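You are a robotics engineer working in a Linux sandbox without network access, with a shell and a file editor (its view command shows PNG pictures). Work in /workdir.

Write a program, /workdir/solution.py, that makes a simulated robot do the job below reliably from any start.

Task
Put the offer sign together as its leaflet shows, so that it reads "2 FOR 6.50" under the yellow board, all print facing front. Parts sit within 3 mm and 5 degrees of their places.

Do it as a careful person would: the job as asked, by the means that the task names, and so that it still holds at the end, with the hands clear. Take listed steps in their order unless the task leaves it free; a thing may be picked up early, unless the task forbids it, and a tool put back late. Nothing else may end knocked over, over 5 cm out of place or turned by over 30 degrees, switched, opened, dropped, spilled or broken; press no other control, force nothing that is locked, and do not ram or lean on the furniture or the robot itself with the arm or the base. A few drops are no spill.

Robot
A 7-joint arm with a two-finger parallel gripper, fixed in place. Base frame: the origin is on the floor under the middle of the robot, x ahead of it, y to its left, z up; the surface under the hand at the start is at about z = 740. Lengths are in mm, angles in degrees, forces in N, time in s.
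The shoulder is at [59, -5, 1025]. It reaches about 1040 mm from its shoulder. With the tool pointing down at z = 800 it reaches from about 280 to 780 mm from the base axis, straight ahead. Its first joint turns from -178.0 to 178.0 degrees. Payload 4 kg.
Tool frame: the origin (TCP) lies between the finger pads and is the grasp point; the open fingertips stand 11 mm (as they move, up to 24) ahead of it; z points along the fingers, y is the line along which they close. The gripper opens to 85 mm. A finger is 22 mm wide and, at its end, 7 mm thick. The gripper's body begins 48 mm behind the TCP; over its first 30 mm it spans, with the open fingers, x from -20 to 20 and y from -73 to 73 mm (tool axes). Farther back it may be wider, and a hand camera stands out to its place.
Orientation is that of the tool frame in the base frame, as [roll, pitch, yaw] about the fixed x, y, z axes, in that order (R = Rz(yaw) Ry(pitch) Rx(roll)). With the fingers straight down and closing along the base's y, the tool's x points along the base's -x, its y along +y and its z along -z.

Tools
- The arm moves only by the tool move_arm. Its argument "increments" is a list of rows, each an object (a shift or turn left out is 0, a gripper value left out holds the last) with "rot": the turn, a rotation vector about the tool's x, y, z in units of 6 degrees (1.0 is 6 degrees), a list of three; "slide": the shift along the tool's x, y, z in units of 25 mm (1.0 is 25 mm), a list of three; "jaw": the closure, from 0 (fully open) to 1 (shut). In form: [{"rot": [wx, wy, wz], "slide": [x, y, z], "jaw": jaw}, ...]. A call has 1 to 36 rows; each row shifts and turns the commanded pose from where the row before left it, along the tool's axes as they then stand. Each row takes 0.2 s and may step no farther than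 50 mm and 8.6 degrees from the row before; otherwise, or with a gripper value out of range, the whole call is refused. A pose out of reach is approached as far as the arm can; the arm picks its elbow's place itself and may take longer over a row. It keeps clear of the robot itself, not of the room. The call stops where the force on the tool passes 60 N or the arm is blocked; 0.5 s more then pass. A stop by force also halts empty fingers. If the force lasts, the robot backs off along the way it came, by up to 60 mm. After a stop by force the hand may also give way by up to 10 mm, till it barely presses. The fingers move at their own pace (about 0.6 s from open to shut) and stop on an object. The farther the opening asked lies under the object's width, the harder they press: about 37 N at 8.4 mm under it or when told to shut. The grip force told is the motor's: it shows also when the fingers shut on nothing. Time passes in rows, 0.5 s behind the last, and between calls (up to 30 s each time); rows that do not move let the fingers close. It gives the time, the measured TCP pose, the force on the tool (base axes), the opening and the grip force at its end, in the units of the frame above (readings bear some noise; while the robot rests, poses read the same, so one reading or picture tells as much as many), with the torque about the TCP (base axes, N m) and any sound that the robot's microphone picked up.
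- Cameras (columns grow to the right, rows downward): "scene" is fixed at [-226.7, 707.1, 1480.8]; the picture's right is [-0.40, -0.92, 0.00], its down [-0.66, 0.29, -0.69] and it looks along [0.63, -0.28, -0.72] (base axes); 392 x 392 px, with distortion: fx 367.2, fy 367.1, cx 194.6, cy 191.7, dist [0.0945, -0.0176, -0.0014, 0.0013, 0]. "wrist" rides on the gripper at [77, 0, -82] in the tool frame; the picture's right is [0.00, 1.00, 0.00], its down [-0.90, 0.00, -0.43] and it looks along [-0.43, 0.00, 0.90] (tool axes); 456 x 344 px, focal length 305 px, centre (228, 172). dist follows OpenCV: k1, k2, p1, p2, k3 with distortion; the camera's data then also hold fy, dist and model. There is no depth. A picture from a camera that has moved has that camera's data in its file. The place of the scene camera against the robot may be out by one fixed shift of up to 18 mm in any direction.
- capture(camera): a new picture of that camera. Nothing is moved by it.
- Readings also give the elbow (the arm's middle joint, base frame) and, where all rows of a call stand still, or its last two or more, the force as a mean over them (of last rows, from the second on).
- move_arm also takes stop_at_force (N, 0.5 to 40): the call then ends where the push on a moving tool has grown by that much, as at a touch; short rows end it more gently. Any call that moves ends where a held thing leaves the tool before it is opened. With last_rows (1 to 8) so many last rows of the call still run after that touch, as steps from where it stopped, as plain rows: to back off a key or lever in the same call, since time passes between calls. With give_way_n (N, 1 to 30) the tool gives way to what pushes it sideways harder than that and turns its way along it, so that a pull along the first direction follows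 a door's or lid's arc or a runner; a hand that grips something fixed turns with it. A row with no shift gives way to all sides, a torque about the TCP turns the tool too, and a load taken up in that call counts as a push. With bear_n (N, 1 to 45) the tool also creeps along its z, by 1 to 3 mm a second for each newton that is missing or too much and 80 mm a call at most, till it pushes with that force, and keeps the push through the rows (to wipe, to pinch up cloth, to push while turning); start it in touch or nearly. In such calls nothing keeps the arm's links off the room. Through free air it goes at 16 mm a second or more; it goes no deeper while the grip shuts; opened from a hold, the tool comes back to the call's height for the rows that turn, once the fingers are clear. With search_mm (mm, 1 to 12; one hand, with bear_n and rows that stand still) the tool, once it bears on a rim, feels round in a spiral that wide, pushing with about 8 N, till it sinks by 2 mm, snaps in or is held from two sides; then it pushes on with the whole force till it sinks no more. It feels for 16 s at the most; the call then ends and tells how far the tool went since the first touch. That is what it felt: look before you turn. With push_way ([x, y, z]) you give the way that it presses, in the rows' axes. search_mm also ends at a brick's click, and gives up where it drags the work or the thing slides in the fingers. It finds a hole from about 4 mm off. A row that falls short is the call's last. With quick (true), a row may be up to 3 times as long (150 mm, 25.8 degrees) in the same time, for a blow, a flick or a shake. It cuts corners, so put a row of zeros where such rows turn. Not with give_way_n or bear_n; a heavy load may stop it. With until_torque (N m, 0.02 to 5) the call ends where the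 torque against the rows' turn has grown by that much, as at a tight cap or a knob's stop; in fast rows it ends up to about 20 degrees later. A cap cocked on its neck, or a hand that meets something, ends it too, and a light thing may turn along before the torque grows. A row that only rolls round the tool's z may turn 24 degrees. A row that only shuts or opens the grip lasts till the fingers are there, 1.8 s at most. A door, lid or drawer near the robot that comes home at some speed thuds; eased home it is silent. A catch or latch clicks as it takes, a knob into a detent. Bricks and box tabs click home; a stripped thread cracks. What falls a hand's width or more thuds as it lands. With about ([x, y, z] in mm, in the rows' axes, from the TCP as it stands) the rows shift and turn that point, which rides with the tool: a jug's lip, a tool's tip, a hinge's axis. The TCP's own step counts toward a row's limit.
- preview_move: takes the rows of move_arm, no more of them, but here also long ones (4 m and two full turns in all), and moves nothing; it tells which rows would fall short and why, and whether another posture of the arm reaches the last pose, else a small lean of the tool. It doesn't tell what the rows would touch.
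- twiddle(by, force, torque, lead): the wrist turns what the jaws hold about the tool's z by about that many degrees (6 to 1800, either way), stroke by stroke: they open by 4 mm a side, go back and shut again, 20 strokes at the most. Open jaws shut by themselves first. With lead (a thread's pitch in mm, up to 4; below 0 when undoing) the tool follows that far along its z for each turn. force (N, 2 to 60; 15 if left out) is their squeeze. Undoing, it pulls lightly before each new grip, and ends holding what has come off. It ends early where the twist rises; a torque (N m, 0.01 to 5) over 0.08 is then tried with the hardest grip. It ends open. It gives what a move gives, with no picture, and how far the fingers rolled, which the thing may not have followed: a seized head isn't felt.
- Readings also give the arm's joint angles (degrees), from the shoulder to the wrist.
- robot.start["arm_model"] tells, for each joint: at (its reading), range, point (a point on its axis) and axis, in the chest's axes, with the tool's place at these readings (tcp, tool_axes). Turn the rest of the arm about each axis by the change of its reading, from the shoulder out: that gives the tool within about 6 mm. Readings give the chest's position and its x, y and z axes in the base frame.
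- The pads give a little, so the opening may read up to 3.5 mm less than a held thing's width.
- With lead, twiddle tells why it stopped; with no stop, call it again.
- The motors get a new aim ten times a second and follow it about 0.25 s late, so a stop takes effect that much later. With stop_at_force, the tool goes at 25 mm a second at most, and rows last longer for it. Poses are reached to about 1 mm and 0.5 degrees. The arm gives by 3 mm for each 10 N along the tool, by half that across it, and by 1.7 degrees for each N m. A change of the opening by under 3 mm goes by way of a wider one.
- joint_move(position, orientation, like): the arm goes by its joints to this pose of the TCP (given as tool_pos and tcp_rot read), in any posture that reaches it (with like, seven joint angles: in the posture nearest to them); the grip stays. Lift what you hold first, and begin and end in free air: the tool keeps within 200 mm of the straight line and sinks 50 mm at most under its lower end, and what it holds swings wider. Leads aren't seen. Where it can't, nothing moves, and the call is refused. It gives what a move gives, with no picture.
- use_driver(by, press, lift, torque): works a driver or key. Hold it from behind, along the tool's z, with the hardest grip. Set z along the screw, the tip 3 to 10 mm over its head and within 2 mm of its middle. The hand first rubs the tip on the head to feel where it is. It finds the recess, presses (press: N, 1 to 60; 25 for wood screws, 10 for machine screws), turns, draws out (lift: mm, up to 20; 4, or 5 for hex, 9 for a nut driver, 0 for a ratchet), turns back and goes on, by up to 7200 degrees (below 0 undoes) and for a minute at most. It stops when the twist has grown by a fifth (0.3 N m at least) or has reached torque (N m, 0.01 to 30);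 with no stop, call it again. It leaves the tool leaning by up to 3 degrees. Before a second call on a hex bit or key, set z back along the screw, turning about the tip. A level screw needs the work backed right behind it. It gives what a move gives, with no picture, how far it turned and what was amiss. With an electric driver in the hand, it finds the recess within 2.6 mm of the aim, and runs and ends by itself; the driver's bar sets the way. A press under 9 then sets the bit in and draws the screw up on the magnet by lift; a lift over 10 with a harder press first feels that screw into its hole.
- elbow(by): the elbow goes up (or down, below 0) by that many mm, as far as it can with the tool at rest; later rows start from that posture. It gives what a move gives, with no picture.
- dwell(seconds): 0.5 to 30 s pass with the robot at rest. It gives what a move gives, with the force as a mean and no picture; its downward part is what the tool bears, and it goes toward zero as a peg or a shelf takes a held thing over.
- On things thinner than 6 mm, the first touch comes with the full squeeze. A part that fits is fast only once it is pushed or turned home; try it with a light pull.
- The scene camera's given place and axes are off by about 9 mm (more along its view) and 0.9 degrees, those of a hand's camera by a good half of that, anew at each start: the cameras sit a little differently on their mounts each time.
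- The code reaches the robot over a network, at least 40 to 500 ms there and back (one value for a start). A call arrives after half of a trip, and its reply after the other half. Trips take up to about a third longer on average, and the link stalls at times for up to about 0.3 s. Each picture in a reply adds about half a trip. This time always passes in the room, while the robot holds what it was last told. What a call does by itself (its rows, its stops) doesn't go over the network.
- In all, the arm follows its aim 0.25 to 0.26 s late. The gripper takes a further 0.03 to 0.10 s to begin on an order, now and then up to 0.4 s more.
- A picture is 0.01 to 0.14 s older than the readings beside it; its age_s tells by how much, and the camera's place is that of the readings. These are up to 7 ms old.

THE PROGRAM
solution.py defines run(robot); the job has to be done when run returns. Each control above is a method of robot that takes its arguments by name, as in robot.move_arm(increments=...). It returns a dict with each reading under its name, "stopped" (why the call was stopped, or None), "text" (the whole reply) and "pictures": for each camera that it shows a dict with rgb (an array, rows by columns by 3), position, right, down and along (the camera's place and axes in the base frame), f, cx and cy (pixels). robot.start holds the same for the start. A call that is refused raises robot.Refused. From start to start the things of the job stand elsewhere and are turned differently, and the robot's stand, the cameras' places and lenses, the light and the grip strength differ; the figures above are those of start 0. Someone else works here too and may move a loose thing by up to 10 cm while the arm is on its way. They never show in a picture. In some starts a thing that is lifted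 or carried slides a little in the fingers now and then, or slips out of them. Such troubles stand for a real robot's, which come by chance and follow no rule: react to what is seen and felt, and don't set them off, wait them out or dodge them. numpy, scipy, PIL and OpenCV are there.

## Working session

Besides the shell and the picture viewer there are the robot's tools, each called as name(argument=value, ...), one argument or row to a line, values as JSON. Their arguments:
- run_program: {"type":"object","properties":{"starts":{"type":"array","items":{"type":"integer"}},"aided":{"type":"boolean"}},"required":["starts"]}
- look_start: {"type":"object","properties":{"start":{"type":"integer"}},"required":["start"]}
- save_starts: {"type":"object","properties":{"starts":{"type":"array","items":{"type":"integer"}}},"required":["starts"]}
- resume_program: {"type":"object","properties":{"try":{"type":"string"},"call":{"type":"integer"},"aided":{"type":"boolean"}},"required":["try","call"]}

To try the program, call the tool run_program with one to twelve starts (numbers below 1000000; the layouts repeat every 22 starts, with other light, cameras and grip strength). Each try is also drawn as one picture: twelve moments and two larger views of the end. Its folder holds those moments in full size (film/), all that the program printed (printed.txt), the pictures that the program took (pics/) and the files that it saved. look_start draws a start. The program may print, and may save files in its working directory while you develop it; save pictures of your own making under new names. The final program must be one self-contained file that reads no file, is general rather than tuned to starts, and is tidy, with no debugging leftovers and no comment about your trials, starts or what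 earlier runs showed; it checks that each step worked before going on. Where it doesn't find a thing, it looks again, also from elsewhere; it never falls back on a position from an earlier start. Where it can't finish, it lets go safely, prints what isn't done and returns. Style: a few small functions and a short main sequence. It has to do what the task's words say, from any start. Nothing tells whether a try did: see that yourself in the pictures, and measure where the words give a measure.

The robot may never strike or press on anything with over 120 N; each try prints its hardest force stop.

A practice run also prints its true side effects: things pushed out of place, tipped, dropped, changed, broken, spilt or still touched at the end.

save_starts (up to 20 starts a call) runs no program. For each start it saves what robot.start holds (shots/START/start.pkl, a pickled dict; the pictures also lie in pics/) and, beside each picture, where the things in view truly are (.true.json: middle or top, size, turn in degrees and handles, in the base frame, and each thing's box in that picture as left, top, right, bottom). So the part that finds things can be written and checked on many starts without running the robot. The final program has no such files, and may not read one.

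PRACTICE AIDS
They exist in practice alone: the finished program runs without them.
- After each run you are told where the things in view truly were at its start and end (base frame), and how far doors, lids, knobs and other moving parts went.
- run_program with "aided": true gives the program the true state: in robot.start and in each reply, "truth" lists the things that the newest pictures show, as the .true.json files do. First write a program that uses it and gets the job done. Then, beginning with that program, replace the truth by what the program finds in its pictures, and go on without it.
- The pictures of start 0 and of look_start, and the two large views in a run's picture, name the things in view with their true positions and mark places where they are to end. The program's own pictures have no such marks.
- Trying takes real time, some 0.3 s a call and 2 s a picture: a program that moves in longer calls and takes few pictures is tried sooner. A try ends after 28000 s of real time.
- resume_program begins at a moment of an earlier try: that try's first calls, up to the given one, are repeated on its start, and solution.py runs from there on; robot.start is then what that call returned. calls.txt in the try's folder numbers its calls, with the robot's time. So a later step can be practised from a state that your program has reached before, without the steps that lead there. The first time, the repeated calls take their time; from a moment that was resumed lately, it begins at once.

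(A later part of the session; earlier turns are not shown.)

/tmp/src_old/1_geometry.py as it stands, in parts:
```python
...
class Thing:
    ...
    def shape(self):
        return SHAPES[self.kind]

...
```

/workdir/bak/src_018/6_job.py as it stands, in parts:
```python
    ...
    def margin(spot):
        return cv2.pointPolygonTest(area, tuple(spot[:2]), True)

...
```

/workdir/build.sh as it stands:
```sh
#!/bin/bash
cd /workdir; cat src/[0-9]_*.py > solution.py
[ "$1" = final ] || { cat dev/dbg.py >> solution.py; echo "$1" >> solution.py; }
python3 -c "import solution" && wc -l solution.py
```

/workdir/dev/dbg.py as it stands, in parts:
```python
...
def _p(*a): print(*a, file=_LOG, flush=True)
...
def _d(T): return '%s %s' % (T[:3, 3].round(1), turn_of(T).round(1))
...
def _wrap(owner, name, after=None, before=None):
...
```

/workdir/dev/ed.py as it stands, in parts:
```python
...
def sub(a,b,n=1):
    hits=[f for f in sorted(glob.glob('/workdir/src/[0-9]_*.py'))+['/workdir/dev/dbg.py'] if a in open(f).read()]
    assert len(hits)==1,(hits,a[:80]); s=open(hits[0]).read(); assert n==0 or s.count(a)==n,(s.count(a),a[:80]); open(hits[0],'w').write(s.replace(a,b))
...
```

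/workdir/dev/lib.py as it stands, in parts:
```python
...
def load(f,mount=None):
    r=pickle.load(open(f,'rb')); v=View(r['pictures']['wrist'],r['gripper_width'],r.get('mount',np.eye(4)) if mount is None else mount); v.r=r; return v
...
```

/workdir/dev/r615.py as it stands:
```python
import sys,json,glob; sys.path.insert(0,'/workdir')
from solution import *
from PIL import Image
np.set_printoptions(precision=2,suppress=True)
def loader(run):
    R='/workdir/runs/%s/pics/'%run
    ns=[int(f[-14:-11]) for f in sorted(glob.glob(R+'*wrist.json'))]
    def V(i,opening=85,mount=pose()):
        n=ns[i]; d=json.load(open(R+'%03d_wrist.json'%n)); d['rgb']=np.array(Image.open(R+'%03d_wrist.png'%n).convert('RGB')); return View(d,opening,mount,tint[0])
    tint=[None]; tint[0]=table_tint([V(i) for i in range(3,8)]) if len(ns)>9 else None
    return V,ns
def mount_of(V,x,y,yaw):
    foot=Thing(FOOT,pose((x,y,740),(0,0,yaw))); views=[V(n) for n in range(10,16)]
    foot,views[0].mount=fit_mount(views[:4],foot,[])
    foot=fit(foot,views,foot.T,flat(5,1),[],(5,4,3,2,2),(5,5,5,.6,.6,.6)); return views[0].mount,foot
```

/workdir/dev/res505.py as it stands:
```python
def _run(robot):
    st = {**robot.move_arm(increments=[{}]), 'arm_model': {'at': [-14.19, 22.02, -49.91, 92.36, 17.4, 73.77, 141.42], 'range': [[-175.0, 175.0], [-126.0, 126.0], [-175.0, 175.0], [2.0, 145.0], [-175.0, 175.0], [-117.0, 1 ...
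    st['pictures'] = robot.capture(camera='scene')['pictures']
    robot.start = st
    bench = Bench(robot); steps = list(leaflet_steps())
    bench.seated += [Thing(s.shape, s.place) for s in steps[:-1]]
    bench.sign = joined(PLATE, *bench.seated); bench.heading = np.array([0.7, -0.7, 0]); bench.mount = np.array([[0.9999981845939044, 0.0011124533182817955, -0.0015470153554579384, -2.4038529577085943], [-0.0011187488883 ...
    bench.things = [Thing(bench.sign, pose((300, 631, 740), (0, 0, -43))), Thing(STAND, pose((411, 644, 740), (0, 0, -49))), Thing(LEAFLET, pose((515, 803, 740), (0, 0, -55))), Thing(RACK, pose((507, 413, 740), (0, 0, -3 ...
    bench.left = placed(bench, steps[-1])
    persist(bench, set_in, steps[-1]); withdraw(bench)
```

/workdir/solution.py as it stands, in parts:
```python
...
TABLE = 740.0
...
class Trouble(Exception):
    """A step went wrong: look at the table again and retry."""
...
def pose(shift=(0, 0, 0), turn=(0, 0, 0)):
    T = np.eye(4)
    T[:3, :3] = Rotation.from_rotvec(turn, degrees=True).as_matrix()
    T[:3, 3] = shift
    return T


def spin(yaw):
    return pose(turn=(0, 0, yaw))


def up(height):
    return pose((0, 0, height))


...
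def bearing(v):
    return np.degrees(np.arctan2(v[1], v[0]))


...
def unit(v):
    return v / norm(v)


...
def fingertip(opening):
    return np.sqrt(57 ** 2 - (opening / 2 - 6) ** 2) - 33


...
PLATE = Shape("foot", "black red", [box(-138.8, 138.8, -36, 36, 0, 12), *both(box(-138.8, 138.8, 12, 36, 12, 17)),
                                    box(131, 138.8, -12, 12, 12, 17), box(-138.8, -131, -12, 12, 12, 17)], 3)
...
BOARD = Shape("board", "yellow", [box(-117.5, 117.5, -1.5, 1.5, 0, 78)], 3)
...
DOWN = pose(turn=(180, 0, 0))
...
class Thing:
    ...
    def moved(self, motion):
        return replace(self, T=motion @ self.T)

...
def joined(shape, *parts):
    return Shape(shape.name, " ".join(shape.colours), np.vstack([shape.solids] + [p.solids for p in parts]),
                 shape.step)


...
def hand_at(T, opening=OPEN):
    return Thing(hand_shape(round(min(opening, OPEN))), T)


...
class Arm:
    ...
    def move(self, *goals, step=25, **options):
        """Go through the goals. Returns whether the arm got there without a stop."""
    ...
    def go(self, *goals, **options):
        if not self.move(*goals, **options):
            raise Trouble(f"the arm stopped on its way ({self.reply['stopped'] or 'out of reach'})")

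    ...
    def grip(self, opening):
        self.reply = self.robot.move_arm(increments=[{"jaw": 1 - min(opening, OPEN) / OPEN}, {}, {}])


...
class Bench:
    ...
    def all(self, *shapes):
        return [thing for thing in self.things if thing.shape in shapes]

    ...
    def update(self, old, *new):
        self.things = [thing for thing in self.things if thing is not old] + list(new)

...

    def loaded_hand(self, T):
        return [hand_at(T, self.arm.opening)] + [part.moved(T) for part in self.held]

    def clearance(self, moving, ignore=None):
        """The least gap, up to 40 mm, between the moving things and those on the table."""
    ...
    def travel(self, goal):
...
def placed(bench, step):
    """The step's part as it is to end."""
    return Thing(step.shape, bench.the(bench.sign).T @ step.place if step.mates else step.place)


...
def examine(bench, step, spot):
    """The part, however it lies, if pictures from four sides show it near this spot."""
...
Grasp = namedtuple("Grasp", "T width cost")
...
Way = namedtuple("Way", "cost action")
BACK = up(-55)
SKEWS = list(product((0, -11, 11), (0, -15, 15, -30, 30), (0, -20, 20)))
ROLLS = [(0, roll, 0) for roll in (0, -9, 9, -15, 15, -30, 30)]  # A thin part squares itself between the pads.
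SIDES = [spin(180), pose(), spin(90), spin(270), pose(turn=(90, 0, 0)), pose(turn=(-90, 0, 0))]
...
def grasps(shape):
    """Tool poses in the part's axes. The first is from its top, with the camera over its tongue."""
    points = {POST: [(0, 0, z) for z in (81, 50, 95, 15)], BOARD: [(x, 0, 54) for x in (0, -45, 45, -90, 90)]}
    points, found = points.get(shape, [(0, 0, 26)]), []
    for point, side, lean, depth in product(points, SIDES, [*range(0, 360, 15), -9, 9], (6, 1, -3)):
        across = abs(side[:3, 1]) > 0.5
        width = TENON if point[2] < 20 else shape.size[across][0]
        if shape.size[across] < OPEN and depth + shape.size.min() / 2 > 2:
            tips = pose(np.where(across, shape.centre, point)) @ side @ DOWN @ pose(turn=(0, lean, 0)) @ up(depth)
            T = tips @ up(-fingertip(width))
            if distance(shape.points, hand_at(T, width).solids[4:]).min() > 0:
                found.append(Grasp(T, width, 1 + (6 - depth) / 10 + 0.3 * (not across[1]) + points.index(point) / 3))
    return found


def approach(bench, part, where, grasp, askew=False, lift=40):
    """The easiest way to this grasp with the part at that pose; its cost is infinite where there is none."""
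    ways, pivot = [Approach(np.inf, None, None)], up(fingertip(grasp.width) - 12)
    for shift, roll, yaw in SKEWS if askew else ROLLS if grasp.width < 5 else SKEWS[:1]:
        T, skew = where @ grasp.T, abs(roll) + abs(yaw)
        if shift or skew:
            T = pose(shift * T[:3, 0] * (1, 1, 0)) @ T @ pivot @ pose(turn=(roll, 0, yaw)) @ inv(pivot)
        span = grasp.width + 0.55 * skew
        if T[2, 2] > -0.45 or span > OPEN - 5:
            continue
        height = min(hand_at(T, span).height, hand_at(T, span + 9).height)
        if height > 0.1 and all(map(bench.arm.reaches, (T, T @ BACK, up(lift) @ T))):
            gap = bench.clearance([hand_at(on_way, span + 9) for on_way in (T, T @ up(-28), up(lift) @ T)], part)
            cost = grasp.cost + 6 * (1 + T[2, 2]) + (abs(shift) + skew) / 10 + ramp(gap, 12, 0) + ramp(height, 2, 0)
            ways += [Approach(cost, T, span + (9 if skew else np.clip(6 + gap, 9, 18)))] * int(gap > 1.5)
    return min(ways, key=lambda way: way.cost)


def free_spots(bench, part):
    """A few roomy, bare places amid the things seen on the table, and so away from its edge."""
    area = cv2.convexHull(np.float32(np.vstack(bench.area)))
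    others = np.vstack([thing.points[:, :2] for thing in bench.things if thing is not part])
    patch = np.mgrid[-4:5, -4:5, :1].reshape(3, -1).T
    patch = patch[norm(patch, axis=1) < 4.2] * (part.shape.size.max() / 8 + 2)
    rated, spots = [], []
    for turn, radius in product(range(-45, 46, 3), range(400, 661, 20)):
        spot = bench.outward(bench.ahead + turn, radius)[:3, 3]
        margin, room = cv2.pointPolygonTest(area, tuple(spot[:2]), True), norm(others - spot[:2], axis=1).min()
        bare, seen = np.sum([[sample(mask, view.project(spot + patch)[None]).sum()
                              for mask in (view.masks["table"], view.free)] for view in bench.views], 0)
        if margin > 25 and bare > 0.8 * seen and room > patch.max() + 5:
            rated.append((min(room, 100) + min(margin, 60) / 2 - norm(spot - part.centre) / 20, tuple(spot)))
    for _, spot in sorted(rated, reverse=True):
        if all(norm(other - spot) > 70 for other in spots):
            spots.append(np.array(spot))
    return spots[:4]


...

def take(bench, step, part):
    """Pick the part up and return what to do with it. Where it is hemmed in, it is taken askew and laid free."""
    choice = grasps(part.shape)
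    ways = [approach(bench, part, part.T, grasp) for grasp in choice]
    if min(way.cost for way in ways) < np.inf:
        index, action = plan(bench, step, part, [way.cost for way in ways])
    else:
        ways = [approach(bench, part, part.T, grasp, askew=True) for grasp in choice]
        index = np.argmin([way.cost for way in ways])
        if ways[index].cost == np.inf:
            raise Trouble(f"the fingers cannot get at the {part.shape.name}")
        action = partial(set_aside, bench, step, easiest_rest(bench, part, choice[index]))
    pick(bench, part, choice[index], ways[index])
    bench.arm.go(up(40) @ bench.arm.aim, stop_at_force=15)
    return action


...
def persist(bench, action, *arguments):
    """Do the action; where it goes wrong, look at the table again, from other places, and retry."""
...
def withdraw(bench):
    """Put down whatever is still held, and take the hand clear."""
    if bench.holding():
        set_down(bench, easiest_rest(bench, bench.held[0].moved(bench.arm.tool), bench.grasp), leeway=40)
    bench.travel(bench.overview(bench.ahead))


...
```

View /workdir/runs/044_start608/film.png

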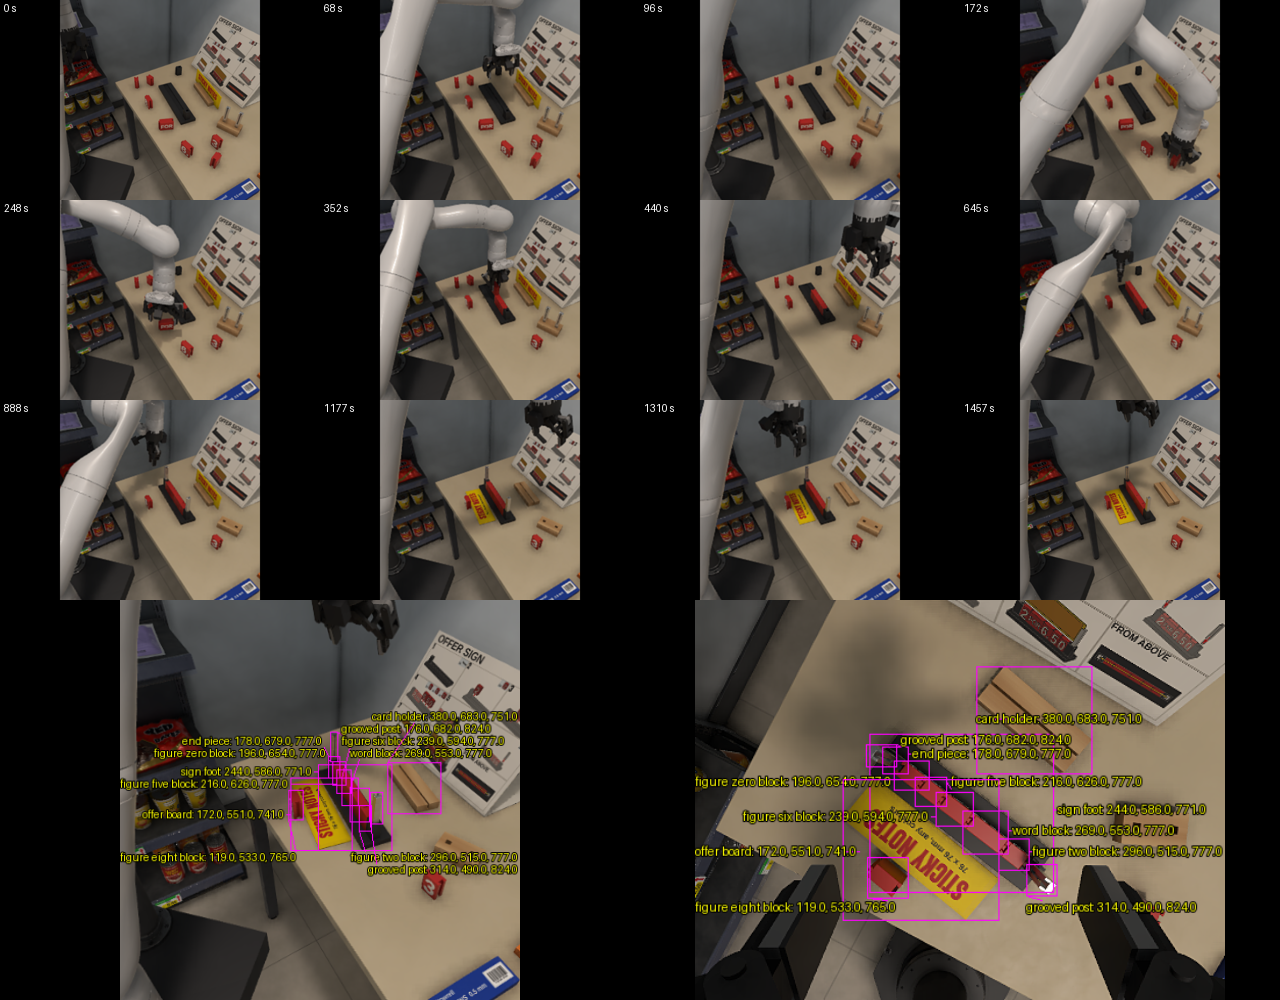

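```bash
cd /workdir && sed -n 140,330p src/2_vision.py; awk 'NR>=385 && NR<=430' runs/044_start608/calls.txt | tr '\n' ';'
```

```text
def fit(thing, views, frame, sigma, others=(), reaches=(3, 2, 2), mount_sigma=(0,) * 6):
    """Move the thing (and the camera's mount) till its edges lie on those in the pictures."""
    sigma = np.diag(np.r_[sigma, mount_sigma])
    sigma = sigma[sigma.any(1)]
    mount, x, eye = views[0].mount, np.zeros(len(sigma)), np.eye(len(sigma))

    def posed(x):
        change = x @ sigma
        for view in views:
            view.mount = mount @ pose(change[6:9], change[9:])
        return thing.moved(frame @ pose(change[:3], change[3:6]) @ inv(frame))

    def across(x):
        T = posed(x).T
        return np.concatenate([(view.project(apply(T, e.points)) * e.normals).sum(1)
                               for view, e in zip(views, edges)])

    for reach in reaches:
        edges = [view.edges(posed(x), others) for view in views]
        offset, weight = np.hstack([view.nearest_steps(e, reach) for view, e in zip(views, edges)])
        weight *= np.concatenate([e.lengths for e in edges]) / 3
        slopes = (np.array([across(x + 0.01 * d) for d in eye]) - across(x)) / 0.01
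        step = np.zeros(len(x))
        for scale in reach * np.array([0.7, 0.4, 0.25, 0.25]):
            weighted = slopes * weight / (1 + ((step @ slopes - offset) / scale) ** 2)
            step = np.linalg.solve(weighted @ slopes.T + eye, weighted @ offset - x)
        x = x + step
    result = posed(x)
    result.score = np.mean([view.support(result, others) for view in views])
    return result


def match_edges(view, thing, span, others, frame):
    """Move the thing, within span, to where its edges best meet those of the picture."""
    edges = view.edges(thing, others)
    if len(edges.points) < 10:
        return replace(thing, score=0.0)
    points, (nx, ny) = apply(thing.T, edges.points), edges.normals.T
    swing = np.radians(norm(points - frame[:3, 3], axis=1).mean())
    pixels = np.repeat([1, swing], 3) * span * view.focal / norm(points - view.eye, axis=1).mean()
    moves = nudges(frame, span, np.round(pixels / 2))
    weights = np.c_[nx * nx - ny * ny, 2 * nx * ny] * edges.lengths[:, None] / edges.lengths.sum()
    merit = np.concatenate([np.tensordot(sample(view.edge_field, view.project_moved(some, points)), weights)
                            for some in np.array_split(moves, len(moves) // 400 + 1)])
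    return replace(thing.moved(moves[merit.argmax()]), score=merit.max())


def track(view, thing, span, others=(), frame=None):
    """Measure the thing's pose, which lies within span of where it is thought to be."""
    frame = pose(thing.centre) if frame is None else frame
    return best(fit(start, [view], frame, span, others)
                for start in (thing, match_edges(view, thing, span, others, frame)))


def colour_mask(view, shape, others):
    """+1 where the picture has the shape's colours, -1 where it has not, 0 where something hides it."""
    mask = np.minimum(sum(view.masks[colour] for colour in shape.colours), 1)
    if shape in (*BLOCKS, BOARD):
        outlines, _ = cv2.findContours(np.uint8(mask > 0.5), cv2.RETR_EXTERNAL, cv2.CHAIN_APPROX_NONE)
        filled = cv2.drawContours(np.zeros_like(mask), outlines, -1, 1, cv2.FILLED)
        mask = np.maximum(mask, cv2.erode(filled, np.ones((3, 3))))
    return np.float32((2 * mask - 1) * view.free * np.prod([1 - view.cover(t.solids) for t in others], axis=0))


def coloured(views, thing):
    """Whether most of the thing shows its own colour."""
    inner = (thing.points + thing.centre) / 2
    return sum(sample(colour_mask(view, thing.shape, ()), view.project(inner)[None]).sum() for view in views) > 0


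def match_outline(masks, thing, span, steps=2):
    """Move the thing, within span, to where its outline best holds each view's colour mask."""
    cloud, moves, merit = apply(thing.T, thing.shape.cloud), nudges(pose(thing.centre), span, steps), 0
    for view, mask in masks.items():
        inside = hidden(2 * cloud - view.eye, view.eye, thing.solids)
        weights = np.where(inside, 0.5 / max(inside.sum(), 1), -0.5 / max((~inside).sum(), 1))
        merit += sample(mask, view.project_moved(moves, cloud)) @ weights / len(masks)
    return replace(thing.moved(moves[merit.argmax()]), score=merit.max())


def explain(view, shapes, pixel, others=()):
    """The shape and pose of a standing thing that best explain the picture around this pixel."""
    masks, guesses, size = {view: colour_mask(view, shapes[0], others)}, [], shapes[0].size.max()
    reach, steps, keep = (size * 0.45 - 10, 7, 2) if size > 80 else (8, 2, 12)
    for shape, yaw in product(shapes, range(0, 180, 15)):
        spot = view.point_at(pixel, TABLE + shape.centre[2])
        guess = match_outline(masks, on_table(shape, spot, spin(yaw)), flat(reach, 0), steps)
        guesses.append(match_outline(masks, guess, flat(reach / 4, 6 * (size > 80))))
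    span = flat(7, 400 / size)
    guesses = [match_edges(view, match_outline(masks, guess, flat(reach / 10, 2)).turned(spin(yaw)), span, others,
                           pose(guess.centre)) for guess, yaw in product(leading(guesses, keep), (0, 180))]
    things = [fit(guess, [view], pose(guess.centre), span, others) for guess in leading(guesses, 5)]
    return best(replace(t, score=(t.score + match_outline(masks, t, flat(0, 0)).score) / 2) for t in things)


def settled(thing):
    """The thing resting squarely on the table."""
    axis = abs(thing.T[2, :3]).argmax()
    tilt = np.cross(thing.T[:3, axis], (0, 0, np.sign(thing.T[2, axis])))
    tilt /= np.sinc(np.arcsin(norm(tilt)) / np.pi)
    return on_table(thing.shape, thing.centre, pose(turn=np.degrees(tilt)) @ thing.T)


def explain_fallen(masks, shape, spot, others):
    """The pose, any way up, of a thing near this spot that best explains several pictures."""
    def refined(guess, reaches):
        return fit(guess, views, pose(guess.centre), (5, 5, 5, 8, 8, 8), others, reaches)

    views, reach = list(masks), shape.size.max() / 3.5
    turns = Rotation.random(400, random_state=0).as_rotvec(degrees=True)
    guesses = [match_outline(masks, Thing(shape, pose(spot, turn) @ pose(-shape.centre)), (reach, reach, 16, 0, 0, 0))
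               for turn in turns]
    for share, keep in (1, 40), (0.7, 20), (0.5, 10), (0.3, 6), (0.15, 4):
        span = share * np.repeat([reach / 3, 12], 3)
        guesses = [match_outline(masks, guess, span, 1) for guess in leading(guesses, keep)]
    alike = [turn for turn in SQUARE_TURNS if np.allclose(abs(turn[:3, :3]) @ shape.size, shape.size, atol=14)]
    things = [refined(match_outline(masks, guess.turned(turn), (2, 2, 2, 3, 3, 3), 1), (6, 4, 3, 2))
              for guess, turn in product([*guesses, settled(guesses[0])], alike)]
    for jolts in np.random.default_rng(0).normal(0, np.repeat([2, 250 / shape.size.max()], 3), (3, 12, 6)):
        starts = [*alike, *[pose(jolt[:3], jolt[3:]) for jolt in jolts]]
        things += [refined(best(things).turned(turn), (3, 3, 2)) for turn in starts]
    thing = best(things)
    return replace(thing, T=settled(thing).T) if abs(settled(thing).solids - thing.solids).max() < 3 else thing


def patches(masks, shape, near):
    """Places where the views agree on the shape's colour, the likeliest first."""
    grid = np.mgrid[-360:361:5, -360:361:5, 3:132:8].T + (*near[:2], TABLE)
    votes = np.array([[sample(mask, view.project(level)) for level in grid] for view, mask in masks.items()])
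    filled = np.maximum(votes.sum(0) / (abs(votes).sum(0) + 1), 0)
    sigma = np.median(shape.size) / 15
    blobs = np.array([blur(level, sigma) - blur(level, 4 * sigma) for level in filled])
    blobs /= 1 + (norm((grid - near)[..., :2], axis=-1) / 200) ** 2
    peaks = (blobs == maximum_filter(blobs, (21, 13, 13))) & (blobs > 0.08)
    return grid[peaks][np.argsort(-blobs[peaks])]


def detect(view, shapes, others=()):
    """Everything in the picture that might have one of these shapes, apart from the other things."""
    mask = np.maximum(colour_mask(view, shapes[0], others), 0)
    size = np.sqrt(np.prod(np.sort(shapes[0].size)[1:]))
    sigma = size / 3.5 * view.focal / (view.eye[2] - TABLE)
    blobs = blur(mask, sigma) - 0.8 * blur(mask, 2 * sigma)
    peaks = (blobs == maximum_filter(blobs, int(2 * sigma) + 1)) & (blobs > 0.08)
    peaks &= blur(view.masks["table"], 2.5 * sigma) > 0.25
    pixels = sorted(np.argwhere(peaks), key=lambda p: -blobs[tuple(p)])[:10 if size < 60 else 4]
    return [explain(view, shapes, pixel[::-1], others) for pixel in pixels]


def find_leaflet(views, guess):
    """The leaflet is white paper with bare table in front of it and at both sides."""
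    x, y = np.mgrid[-260:261:20, -138:0:12].reshape(2, -1)
    paper = (abs(x) < 210) & (y > -96.5)
    points = np.c_[x, y, paper * (y + 96.5) * 1.42]
    for share in (1, 0.2, 0.05):
        moves = nudges(guess, np.array([240, 150, 0, 0, 0, 35]) * share, 7)
        merit = sum(sample(view.masks["white"] - view.masks["table"],
                           view.project_moved(moves, apply(guess, points))) for view in views)
        guess = moves[(np.clip(merit, -1, 1) @ (paper - paper.mean())).argmax()] @ guess
    return Thing(LEAFLET, guess)


def find(views, shapes, count, others, heading=(0, 0, 0)):
    """Up to count things of these shapes, each taken from the picture that shows it best."""
    found, guesses = [], [(thing.score + 0.3 * sample(view.free, view.project(thing.points)[None]).mean(), thing)
                          for view in views for thing in detect(view, shapes, others)
                          if thing.score > SURE and thing.T[:3, 0] @ heading >= 0]
    for _, thing in sorted(guesses, key=lambda guess: -guess[0]):
        if overlap(thing, others + found) < 0.03:
            found.append(thing)
    return found[:count]


def fit_mount(views, foot, others):
    """Fit the foot and the camera's mount together, from pictures that show the whole foot."""
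    seen = []
    for view in views:
        view.mount, guess, masks = pose(), foot, {view: colour_mask(view, foot.shape, ())}
        for span in (24, 8):
            guess = match_outline(masks, guess, (span, span, span / 2, 0, 0, span / 8), 3)
        seen.append(track(view, guess, (5, 5, 9, 0, 0, 1.5), others))
    terms = np.vstack([np.c_[np.eye(3)[:, :2], -view.given[:3, :3]] for view in views])
    answer = np.linalg.lstsq(terms, np.concatenate([t.centre - foot.centre for t in seen]), rcond=None)[0]
    for view in views:
        view.mount = pose(answer[2:])
    foot = on_table(foot.shape, foot.centre[:2] + answer[:2], spin(bearing(sum(t.T[:, 0] for t in seen))))
    return fit(foot, views, foot.T, flat(9, 2), others, (6, 5, 4, 3), (9, 9, 9, 0.6, 0.6, 0.6)), views[0].mount
385 987.5 s capture;386 990.0 s move_arm;387 990.1 s capture;388 992.6 s move_arm;389 992.8 s capture;390 995.3 s move_arm;391 995.4 s capture;392 997.9 s move_arm;393 998.1 s capture;394 1021.6 s move_arm;395 1021.7 s capture;396 1023.0 s elbow;397 1026.8 s move_arm;398 1027.0 s capture;399 1034.8 s move_arm;400 1035.0 s capture;401 1036.3 s elbow;402 1040.2 s move_arm;403 1040.3 s capture;404 1044.2 s move_arm;405 1044.4 s capture;406 1048.3 s move_arm;407 1048.4 s capture;408 1060.2 s elbow;409 1063.2 s move_arm;410 1063.4 s capture;411 1065.5 s move_arm;412 1066.5 s move_arm;413 1073.3 s move_arm;414 1073.5 s capture;415 1075.8 s move_arm;416 1075.9 s capture;417 1078.2 s move_arm;418 1078.4 s capture;419 1080.7 s move_arm;420 1080.8 s capture;421 1083.3 s move_arm;422 1083.5 s capture;423 1086.0 s move_arm;424 1086.1 s capture;425 1088.6 s move_arm;426 1088.8 s capture;427 1091.3 s move_arm;428 1091.4 s capture;429 1093.7 s move_arm;430 1093.9 s capture;
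```

```bash
cd /workdir && cp -r src bak/src_045 && cat dev/ed.py && python3 - <<'EOF'
exec(open('dev/ed.py').read())
sub('''    def loaded_hand(self, T):
''','''    def margin(self, spot):
        """How far the spot lies amid the things seen on the table, and so away from its edge."""
        return cv2.pointPolygonTest(cv2.convexHull(np.float32(np.vstack(self.area))), tuple(spot[:2]), True)

    def loaded_hand(self, T):
''')
sub('''    """A few roomy, bare places amid the things seen on the table, and so away from its edge."""
    area = cv2.convexHull(np.float32(np.vstack(bench.area)))
''','''    """A few roomy, bare places well inside the table."""
''')
sub('''        margin, room = cv2.pointPolygonTest(area, tuple(spot[:2]), True), norm(others - spot[:2], axis=1).min()
''','''        margin, room = bench.margin(spot), norm(others - spot[:2], axis=1).min()
''')
sub('''def take(bench, step, part):
    """Pick the part up and return what to do with it. Where it is hemmed in, it is taken askew and laid free."""
''','''def pushing_poses(end, along):
    """Poses of the shut fingers behind this end of a part, their tips just above the table at the lowest."""
    for roll, yaw in product((0, -20, 20), (90, 270, 0, 180)):
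        tips = pose(end - 20 * along) @ spin(bearing(along)) @ pose(turn=(roll, 0, 0)) @ spin(yaw) @ DOWN
        T = tips @ up(10 - fingertip(0))
        yield up(max(0.8 - hand_at(T, 0).height, 0)) @ T


def shortest_push(bench, part):
    """A tool pose and a shift that push the part along the table to where the fingers can get at it."""
    level = [(axis, size) for axis, size in zip(part.T[:3, :3].T, part.shape.size) if abs(axis[2]) < 0.3]
    for length, (axis, size), sign in product(range(30, 181, 30), level, (1, -1)):
        along = sign * unit(axis * (1, 1, 0))
        path = [pose(along * way) for way in range(0, length + 1, 15)]
        free = bench.clearance([part.moved(shift) for shift in path], part) > -2
        if free and bench.margin(part.centre + length * along) > 10 and any(
                approach(bench, part, path[-2] @ part.T, grasp).cost < np.inf for grasp in grasps(part.shape)):
            for T in pushing_poses(part.centre - sign * axis * size / 2, along):
                poses = [T @ BACK, *path @ T, path[-1] @ T @ BACK]
                if all(map(bench.arm.reaches, poses)) and bench.clearance([hand_at(P, 0) for P in poses], part) > 1.5:
                    return T, length * along
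    raise Trouble(f"the fingers cannot get at the {part.shape.name}")


def push_free(bench, step, part):
    """Push a wedged part out of its corner, and return it as it then lies."""
    arm, (start, shift) = bench.arm, shortest_push(bench, part)
    arm.grip(0)
    bench.travel(start @ BACK)
    arm.go(start, stop_at_force=4)
    arm.move(pose(shift + 8 * unit(shift)) @ start, step=4, stop_at_force=3)
    back = pose(-5 * unit(shift)) @ arm.aim
    arm.go(back, back @ BACK, step=10)
    bench.left = part.moved(pose(shift))
    bench.update(part)
    return examine(bench, step, bench.left.centre)


def take(bench, step, part):
    """Pick the part up and return what to do with it. One that is hemmed in is taken askew, or else pushed free."""
''')
sub('''            raise Trouble(f"the fingers cannot get at the {part.shape.name}")
        action = partial(set_aside''','''            return partial(push_free, bench, step, part)
        action = partial(set_aside''')
EOF
./build.sh final && awk 'length>120' solution.py; cat > /tmp/t608.py <<'EOF'
exec(open('/workdir/dev/r615.py').read())
V,ns=loader('044_start608')
m,f=mount_of(V,244,586,125.7); print(m.tolist(), f.T[:3,3], bearing(f.T[:,0]), f.score)
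print(ns[-90:])
EOF
python3 /tmp/t608.py; awk 'NR>=360 && NR<=386' runs/044_start608/calls.txt | tr '\n' ';'
```

```text
import glob
def sub(a,b,n=1):
    hits=[f for f in sorted(glob.glob('/workdir/src/[0-9]_*.py'))+['/workdir/dev/dbg.py'] if a in open(f).read()]
    assert len(hits)==1,(hits,a[:80]); s=open(hits[0]).read(); assert n==0 or s.count(a)==n,(s.count(a),a[:80]); open(hits[0],'w').write(s.replace(a,b))
def span(a,z,b):
    hits=[f for f in sorted(glob.glob('/workdir/src/[0-9]_*.py')) if a in open(f).read()]
    assert len(hits)==1,(hits,a); s=open(hits[0]).read(); i=s.index(a); j=s.index(z,i+1) if z else len(s); open(hits[0],'w').write(s[:i]+b+s[j:])
1521 solution.py
[[0.9999910435388147, 8.595303814007112e-05, -0.004231483691022359, 0.7308467886516135], [-6.384088881999113e-05, 0.9999863450310069, 0.005225483314366686, -1.1408562057584752], [0.004231875056410385, -0.005225166370848345, 0.9999773941794403, -9.522367966988922], [0.0, 0.0, 0.0, 1.0]] [243.76 586.   740.  ] 126.0495956040638 0.7289119360311987
[367, 370, 375, 386, 388, 390, 393, 398, 406, 412, 422, 424, 426, 428, 431, 433, 435, 437, 439, 441, 444, 446, 450, 452, 454, 457, 461, 463, 465, 467, 469, 471, 473, 475, 477, 480, 482, 484, 487, 489, 491, 494, 498, 500, 502, 504, 507, 509, 511, 513, 515, 517, 520, 522, 525, 527, 531, 534, 538, 541, 543, 545, 547, 549, 551, 553, 555, 558, 561, 563, 566, 568, 570, 573, 577, 580, 582, 584, 586, 588, 590, 593, 595, 597, 599, 601, 604, 606, 608, 611]
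360 939.0 s move_arm;361 939.1 s capture;362 942.4 s move_arm;363 944.6 s move_arm;364 946.4 s move_arm;365 948.7 s move_arm;366 950.7 s move_arm;367 950.9 s capture;368 954.1 s move_arm;369 956.3 s move_arm;370 961.2 s move_arm;371 964.5 s move_arm;372 966.5 s move_arm;373 969.0 s move_arm;374 970.1 s move_arm;375 975.1 s move_arm;376 977.0 s move_arm;377 977.1 s capture;378 979.6 s move_arm;379 979.7 s capture;380 982.0 s move_arm;381 982.2 s capture;382 984.7 s move_arm;383 984.8 s capture;384 987.3 s move_arm;385 987.5 s capture;386 990.0 s move_arm;
```

```bash
cd /workdir && python3 - <<'EOF'
exec(open('dev/ed.py').read())
sub("pose(shift + 8 * unit(shift)) @ start","pose(shift) @ start")
open('dev/dbg.py','a').write('''
_wrap(globals(), 'shortest_push', lambda r, b, t: _p('  PUSH', _d(r[0]), r[1]))
''')
s=open('dev/res505.py').read()
i=s.index("    bench.sign = joined")
s=s[:i]+'''    bench.sign = joined(PLATE, *bench.seated); bench.heading = np.array([-0.58, 0.81, 0]); bench.mount = np.array([[0.9999910435388147, 8.595303814007112e-05, -0.004231483691022359, 0.7308467886516135], [-6.384088881999113e-05, 0.9999863450310069, 0.005225483314366686, -1.1408562057584752], [0.004231875056410385, -0.005225166370848345, 0.9999773941794403, -9.522367966988922], [0.0, 0.0, 0.0, 1.0]]); bench.ahead = 72.6
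    bench.things = [Thing(bench.sign, pose((244, 586, 740), (0, 0, 126)))]
    bench.area = [np.array([[245., 440], [330, 300], [130, 620], [235, 740]])]
    bench.left = placed(bench, steps[-1]); bench.things = []
    persist(bench, set_in, steps[-1]); withdraw(bench)
'''
open('dev/res608.py','w').write(s)
EOF
ls shots | head -50 | tr '\n' ' '; python3 - <<'EOF'
import json,glob
for f in glob.glob('/workdir/shots/14/pics/*scene.true.json'):
    d=json.load(open(f)); 
    for t in (d if isinstance(d,list) else d.get('things',d)): print(t if isinstance(t,str) else (t['name'],t.get('centre')))
EOF
./build.sh && cat dev/res608.py >> solution.py
```

```text
0 1 10 11 12 13 14 15 16 17 18 19 2 20 21 3 4 5 6 7 8 9 ('sign foot', [243.0, 586.0, 771.0])
('figure two block', [451.0, 306.0, 765.0])
('word block', [236.0, 421.0, 765.0])
('figure six block', [341.0, 325.0, 765.0])
('figure five block', [18.0, 660.0, 765.0])
('figure zero block', [83.0, 697.0, 765.0])
('end piece', [209.0, 821.0, 765.0])
('grooved post', [473.0, 499.0, 798.0])
('grooved post', [521.0, 480.0, 798.0])
('offer board', [381.0, 683.0, 785.0])
('figure three block', [447.0, 387.0, 765.0])
('pen carton', [523.0, 205.0, 749.0])
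('post holder', [497.0, 490.0, 755.0])
('index tab carton', [636.0, 311.0, 749.0])
('brown mailer left inner wall', [618.0, 153.0, 741.0])
('figure eight block', [122.0, 536.0, 765.0])
1666 solution.py
```

```bash
cd /workdir && sed -i 's/\[\[245., 440\], \[330, 300\], \[130, 620\], \[235, 740\]\]/[[226., 411], [331, 315], [8, 660], [209, 821], [451, 296]]/' dev/res608.py && ./build.sh && cat dev/res608.py >> solution.py
```

```text
1666 solution.py
```

resume_program(
  try="044_start608",
  call=375,
)

```text
start 608: the program ran to its end; ended at 1643 s after 263 calls; force stops 0; side effects: none; picture: runs/045_start608/film.png
truly, at the start (base frame, mm): sign foot middle [243.0, 586.0, 771.0], turned 126.0 degrees; figure two block middle [451.0, 306.0, 765.0], turned -116.0 degrees; word block middle [236.0, 421.0, 765.0], turned 22.0 degrees; figure six block middle [341.0, 325.0, 765.0], turned -34.0 degrees; figure five block middle [18.0, 660.0, 765.0], turned 113.0 degrees; figure zero block middle [83.0, 697.0, 765.0], turned 148.0 degrees; end piece middle [209.0, 821.0, 765.0], turned 32.0 degrees; grooved post middle [473.0, 499.0, 798.0], turned -111.0 degrees; grooved post middle [521.0, 480.0, 798.0], turned -111.0 degrees; offer board middle [381.0, 683.0, 785.0], turned -56.0 degrees; figure eight block middle [122.0, 536.0, 765.0], turned -50.0 degrees
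truly, at the end (base frame, mm): sign foot middle [244.0, 586.0, 771.0], turned 126.0 degrees; figure two block middle [296.0, 515.0, 777.0], turned 125.0 degrees; word block middle [269.0, 553.0, 777.0], turned 126.0 degrees; figure six block middle [239.0, 594.0, 777.0], turned 126.0 degrees; figure five block middle [216.0, 626.0, 777.0], turned 126.0 degrees; figure zero block middle [196.0, 654.0, 777.0], turned 126.0 degrees; end piece middle [178.0, 679.0, 777.0], turned 125.0 degrees; grooved post middle [314.0, 490.0, 824.0], turned 128.0 degrees; grooved post middle [176.0, 683.0, 824.0], turned -55.0 degrees; offer board middle [142.0, 622.0, 752.0], turned 123.0 degrees; figure eight block middle [119.0, 533.0, 765.0], turned -57.0 degrees; card holder middle [380.0, 683.0, 751.0], turned -57.0 degrees; figure three block middle [447.0, 387.0, 765.0], turned -40.0 degrees; sign leaflet middle [479.0, 844.0, 873.0], turned -47.0 degrees; post holder middle [496.0, 489.0, 755.0], turned -22.0 degrees
truly, parts that move: brown mailer left inner wall turns from 90 (shut) to 0 (open) degrees: 0 at the start, 0 to 0 on the way, 0 at the end; brown mailer left wall top turns from 90 (shut) to 0 (open) degrees: 0 at the start, 0 to 0 on the way, 0 at the end; brown mailer left back ear turns from 90 (shut) to 0 (open) degrees: 0 at the start, 0 to 0 on the way, 0 at the end; brown mailer left outer wall turns from 90 (shut) to 0 (open) degrees: -0 at the start, -0 to -0 on the way, -0 at the end
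Setback: the arm stopped on its way (stopped in row 5: the held thing left the tool; the commanded pose is now the measured one).
Setback: the fingers cannot get at the board.
Setback: the fingers cannot get at the board.
Setback: the fingers cannot get at the board.
Setback: the fingers cannot get at the board.
Setback: the fingers cannot get at the board.
EXC Trouble(Trouble('the fingers cannot get at the board'))
```

```bash
cd /workdir && grep -v "^  \[pic\|elbow" runs/045_start608/log.txt | cut -c1-220 | head -70
```

```text
  move True {'stop_at_force': 15} err [ 0.  -0.  -0.1] [ 0. -0. -0.] F [0.1, 0.3, -0.4] Tq [-0.01, -0.02, -0.04] w 26.8  call 4
SURVEY foot [245. 586.] 126 0.73; stand [381. 683.] 123 0.88; leaflet [485. 837.] -48 0.00; rack [497. 490.] -22 0.84; block34 [448. 387.] -40 0.82; block44 [119. 532.] -56 0.77
STEP board call 23
    track foot 0.77 [-0.3 -0.1 -0. ] [ 0.   0.  -0.1]
  CHECK board absent
  PATCHES near [244. 586. 853.] [[174.0, 556.0, 767.0]]
  FALLEN board 0.83 pics [12, 13, 14, 15] [172.83 551.34 741.5 ] up [-0. -1. -0.]
    read_board board 0.83 [205.3 572.9 741.5] [-50.  -93.2  93.2]
  TRUE []
    track post 0.82 [ 0.6  0.1 -0. ] [-0.  -0.1  0. ]
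  STRAIGHTEN False
  PUSH [249.  436.9 764.5] [  52.1 -172.3   -0. ] [-49.85  74.93  -0.  ]
  move True {'stop_at_force': 4} err [ 0.4 -1.7 -0.8] [ 0.1 -0.  -0.2] F [0.8, -0.4, -1.0] Tq [-0.03, -0.02, -0.02] w 0.0  call 44
  move True {'step': 4, 'stop_at_force': 3} err [-0.5  1.4 -0.6] [0.1 0.  0.3] F [-0.3, 0.7, -0.9] Tq [0.0, 0.02, 0.02] w 0.0  call 45
  FALLEN board 0.81 pics [17, 18, 19, 20] [129.48 615.65 741.5 ] up [-0. -1. -0.]
    read_board board 0.81 [161.9 637.4 741.5] [-49.8 -93.4  93.4]
  TRUE []
    track post 0.85 [ 0.8  0.1 -0. ] [-0.  -0.2  0. ]
  STRAIGHTEN False
  PLAN board [161.9 637.4 741.5] [-49.8 -93.4  93.4] w78 c3.9 -> set_aside [498.1 502.4 771.5] [ -36.5  105.2 -105.2]
    track board 0.92 [0.7 0.  0.6] [-0. -0. -0.]
  move True {'stop_at_force': 4} err [-2.9 -1.3 -0.4] [ 0.1 -0.1 -0.1] F [-0.2, -0.8, -0.5] Tq [0.0, 0.0, 0.01] w 85.2  call 66
  PICKED board grasp [ 90.  -12.5  39. ] [  0.  127.3 127.3] skew [ 0. -0.  0.] [ 0. -0.  0.] w 77.6 20.4
  move True {'stop_at_force': 15} err [-0.  -0.3 -0.5] [-0.1 -0.1 -0. ] F [-0.8, 0.3, -0.5] Tq [0.05, 0.02, 0.01] w 77.6  call 68
  move False {} err [-120.2 -451.5  -48.4] [ 0.9 -0.5 94.5] F [0.6, 0.8, 2.9] Tq [-0.07, 0.0, -0.01] w 0.2 stopped in row 5: the held thing left the tool call 70
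TROUBLE the arm stopped on its way (stopped in row 5: the held thing left the tool; the commanded pose is now the measured one) call 70
  move True {'stop_at_force': 15} err [0.7 1.3 4.2] [-0.1  0.4 -0. ] F [0.4, 0.2, -0.1] Tq [0.02, 0.02, 0.01] w 10.1  call 72
SURVEY foot [245. 586.] 126 0.69; stand [381. 683.] 123 0.88; leaflet [480. 839.] -47 0.00; rack [497. 490.] 158 0.85; block34 [448. 386.] -40 0.82; block44 [119. 533.] -57 0.78
STEP board call 91
    track foot 0.74 [-0.5 -0.6 -0. ] [ 0.  0. -0.]
  CHECK board absent
  PATCHES near [129. 619. 853.] [[154.0, 604.0, 743.0]]
  FALLEN board 0.76 pics [34, 35, 36, 37] [143.13 621.61 752.68] up [ 0.   -0.96  0.27]
    read_board board 0.76 [174.7 641.9 763.3] [ -58.6 -107.    81. ]
  TRUE []
    track post 0.76 [ 0.9 -0.1 -0. ] [ 0.  -0.1 -0. ]
  STRAIGHTEN False
TROUBLE the fingers cannot get at the board call 109
  move True {'stop_at_force': 15} err [ 0.3 -0.4  0.4] [-0.1  0.1 -0.1] F [-0.1, -0.6, 0.4] Tq [0.01, 0.02, 0.0] w 85.2  call 111
  move True {} err [ 0.1 -1.1 -4.1] [ 0.   0.1 -0.3] F [-0.2, -0.9, 0.2] Tq [-0.02, -0.01, 0.03] w 85.2  call 115
SURVEY foot [245. 586.] 126 0.70; stand [381. 683.] 123 0.88; leaflet [483. 835.] -47 0.00; rack [497. 490.] 158 0.85; block34 [448. 386.] -40 0.82; block44 [119. 533.] -57 0.76
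STEP board call 130
    track foot 0.69 [-0.5 -0.2  0. ] [ 0.   0.  -0.1]
  CHECK board absent
  PATCHES near [129. 619. 853.] [[154.0, 604.0, 743.0]]
  FALLEN board 0.77 pics [50, 51, 52, 53] [142.96 621.73 753.06] up [ 0.    0.96 -0.28]
    read_board board 0.77 [174.5 641.9 763.9] [ -58.7 -107.2   80.7]
  TRUE []
    track post 0.78 [ 0.9  0.2 -0. ] [ 0.  -0.1  0. ]
  STRAIGHTEN False
TROUBLE the fingers cannot get at the board call 147
  move True {'stop_at_force': 15} err [-0.3 -0.1  0. ] [0.  0.  0.2] F [0.1, 0.5, 0.1] Tq [0.03, 0.02, -0.02] w 85.2  call 149
  move True {} err [ 3.4 -1.2  2.2] [-0.1  0.3  0.2] F [-0.3, -0.2, 1.2] Tq [0.05, -0.03, 0.01] w 85.2  call 153
  move True {} err [ 1.  -1.   3.8] [-0.1 -0.2 -0. ] F [0.8, 0.5, 0.4] Tq [0.02, 0.03, -0.03] w 85.2  call 163
SURVEY foot [245. 586.] 126 0.66; stand [381. 683.] 123 0.87; leaflet [488. 841.] -46 0.00; rack [497. 490.] 158 0.84; block34 [448. 387.] -40 0.83; block44 [120. 533.] -57 0.74
STEP board call 168
    track foot 0.74 [-0.9 -0.2 -0. ] [ 0.   0.  -0.1]
  CHECK board absent
  PATCHES near [129. 619. 853.] [[154.0, 604.0, 743.0]]
  FALLEN board 0.81 pics [66, 67, 68, 69] [143.32 621.65 752.75] up [-0.    0.96  0.27]
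    read_board board 0.81 [175.  641.9 763.2] [ -58.5 -106.8   81.1]
  TRUE []
    track post 0.70 [ 0.4  0.1 -0. ] [-0.  -0.1  0. ]
  STRAIGHTEN False
TROUBLE the fingers cannot get at the board call 186
  move True {'stop_at_force': 15} err [ 0.2  0.  -0.3] [-0.  0. -0.] F [0.5, 0.7, -0.7] Tq [-0.01, 0.02, 0.01] w 85.2  call 188
  move True {} err [ 1.5 -0.3  4.4] [ 0.2 -0.1 -0.1] F [0.5, -0.8, -0.8] Tq [0.01, -0.01, 0.01] w 85.2  call 199
SURVEY foot [245. 587.] 126 0.67; stand [381. 683.] 123 0.87; leaflet [490. 840.] -46 0.00; rack [497. 490.] -22 0.84; block34 [448. 386.] -40 0.84; block44 [120. 533.] -57 0.74
STEP board call 208
    track foot 0.69 [-0.6 -0.1 -0. ] [ 0.   0.  -0.1]
```

View /workdir/runs/045_start608/film.png

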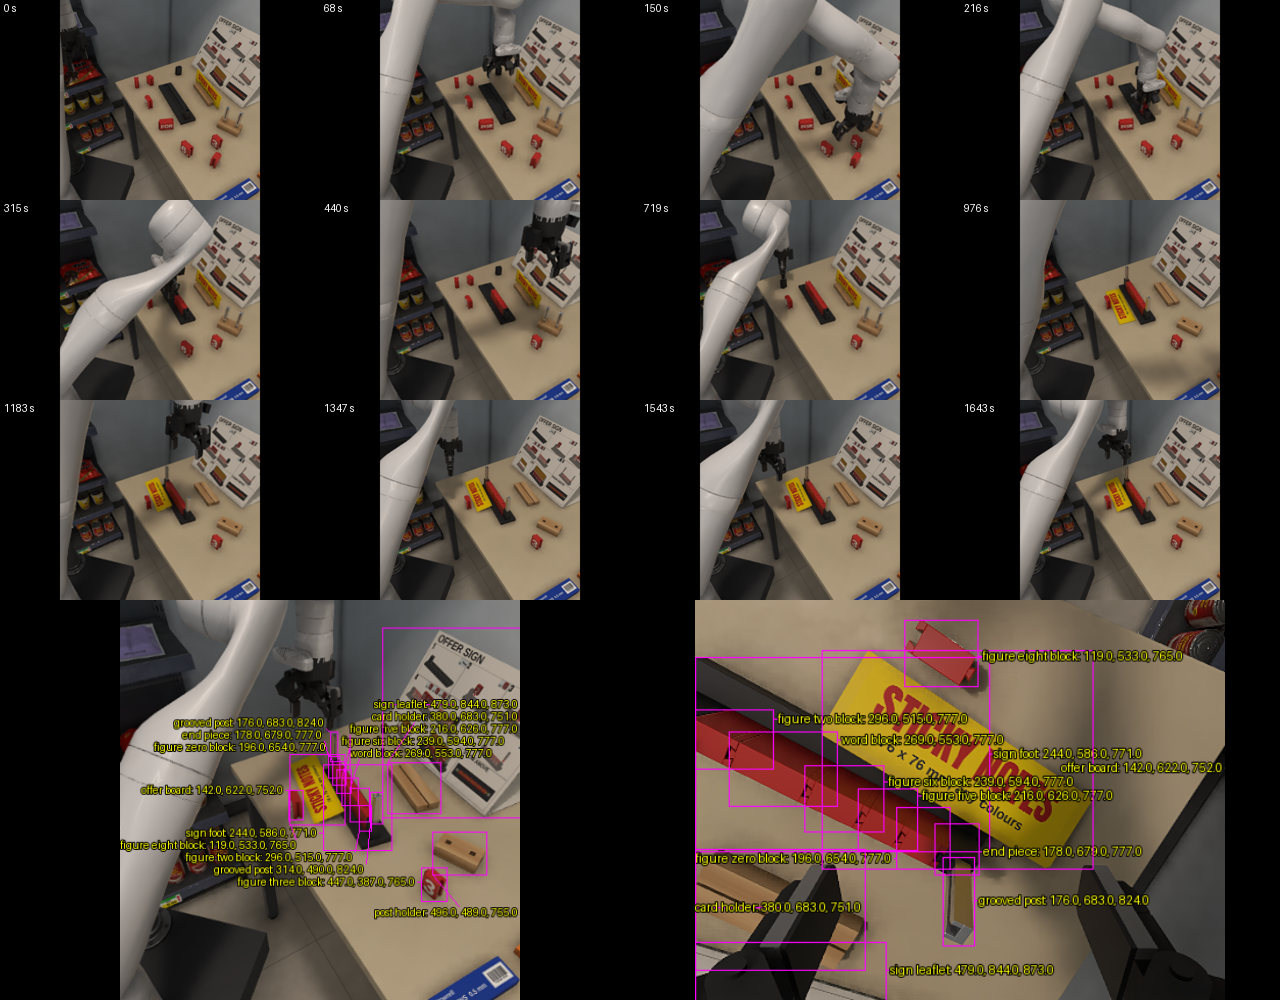

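```bash
cd /workdir && python3 - <<'EOF'
exec(open('dev/ed.py').read())
sub('''def approach(bench, part, where, grasp, askew=False, lift=40):
''','''def level_grasps(part):
    """Grasps across a board that leans on something low, with both fingertips down on the table."""
    across, found = part.T[:3, 2] * BOARD.size[2], []
    for x, yaw, lean in product(ALONG_BOARD, (0, 180), (0, -9, 9)):
        T = pose(part.centre + x * part.T[:3, 0]) @ spin(bearing(part.T[:, 0]) + yaw) @ DOWN @ pose(turn=(0, lean, 0))
        width = abs(across @ T[:3, 1])
        if part.shape is BOARD and T[2, 3] + abs(across[2]) / 2 < TABLE + 35:
            found.append(Grasp(inv(part.T) @ up(0.4 - hand_at(T, width).height) @ T, width, 1 + abs(x) / 45))
    return found


def approach(bench, part, where, grasp, askew=False, lift=40):
''')
sub("BOARD: [(x, 0, 54) for x in (0, -45, 45, -90, 90)]}","BOARD: [(x, 0, 54) for x in ALONG_BOARD]}")
sub('''BACK = up(-55)
''','''BACK = up(-55)
ALONG_BOARD = (0, -45, 45, -90, 90)
''')
sub('''    for length, (axis, size), sign in product(range(30, 181, 30), level, (1, -1)):
''','''    choice = grasps(part.shape) + level_grasps(part)
    for length, (axis, size), sign in product(range(30, 181, 30), level, (1, -1)):
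''')
sub("path[-2] @ part.T, grasp).cost < np.inf for grasp in grasps(part.shape)):","path[-2] @ part.T, grasp).cost < np.inf for grasp in choice):")
sub('''    else:
        ways = [approach(bench, part, part.T, grasp, askew=True) for grasp in choice]
''','''    else:
        choice = choice + level_grasps(part)
        ways = [approach(bench, part, part.T, grasp, askew=True) for grasp in choice]
''')
EOF
./build.sh && cat dev/res608.py >> solution.py; awk 'length>120' src/*.py; head -3 runs/045_start608/calls.txt; wc -l runs/045_start608/calls.txt; sed -n '440,450p' runs/045_start608/calls.txt
```

```text
1680 solution.py
1 1.2 s move_arm
2 2.2 s move_arm
3 3.2 s elbow
638 runs/045_start608/calls.txt
440 1146.1 s capture
441 1149.7 s move_arm
442 1151.1 s move_arm
443 1154.0 s move_arm
444 1155.8 s elbow
445 1157.4 s move_arm
446 1158.8 s move_arm
447 1161.0 s move_arm
448 1168.2 s move_arm
449 1170.1 s move_arm
450 1170.2 s capture
```

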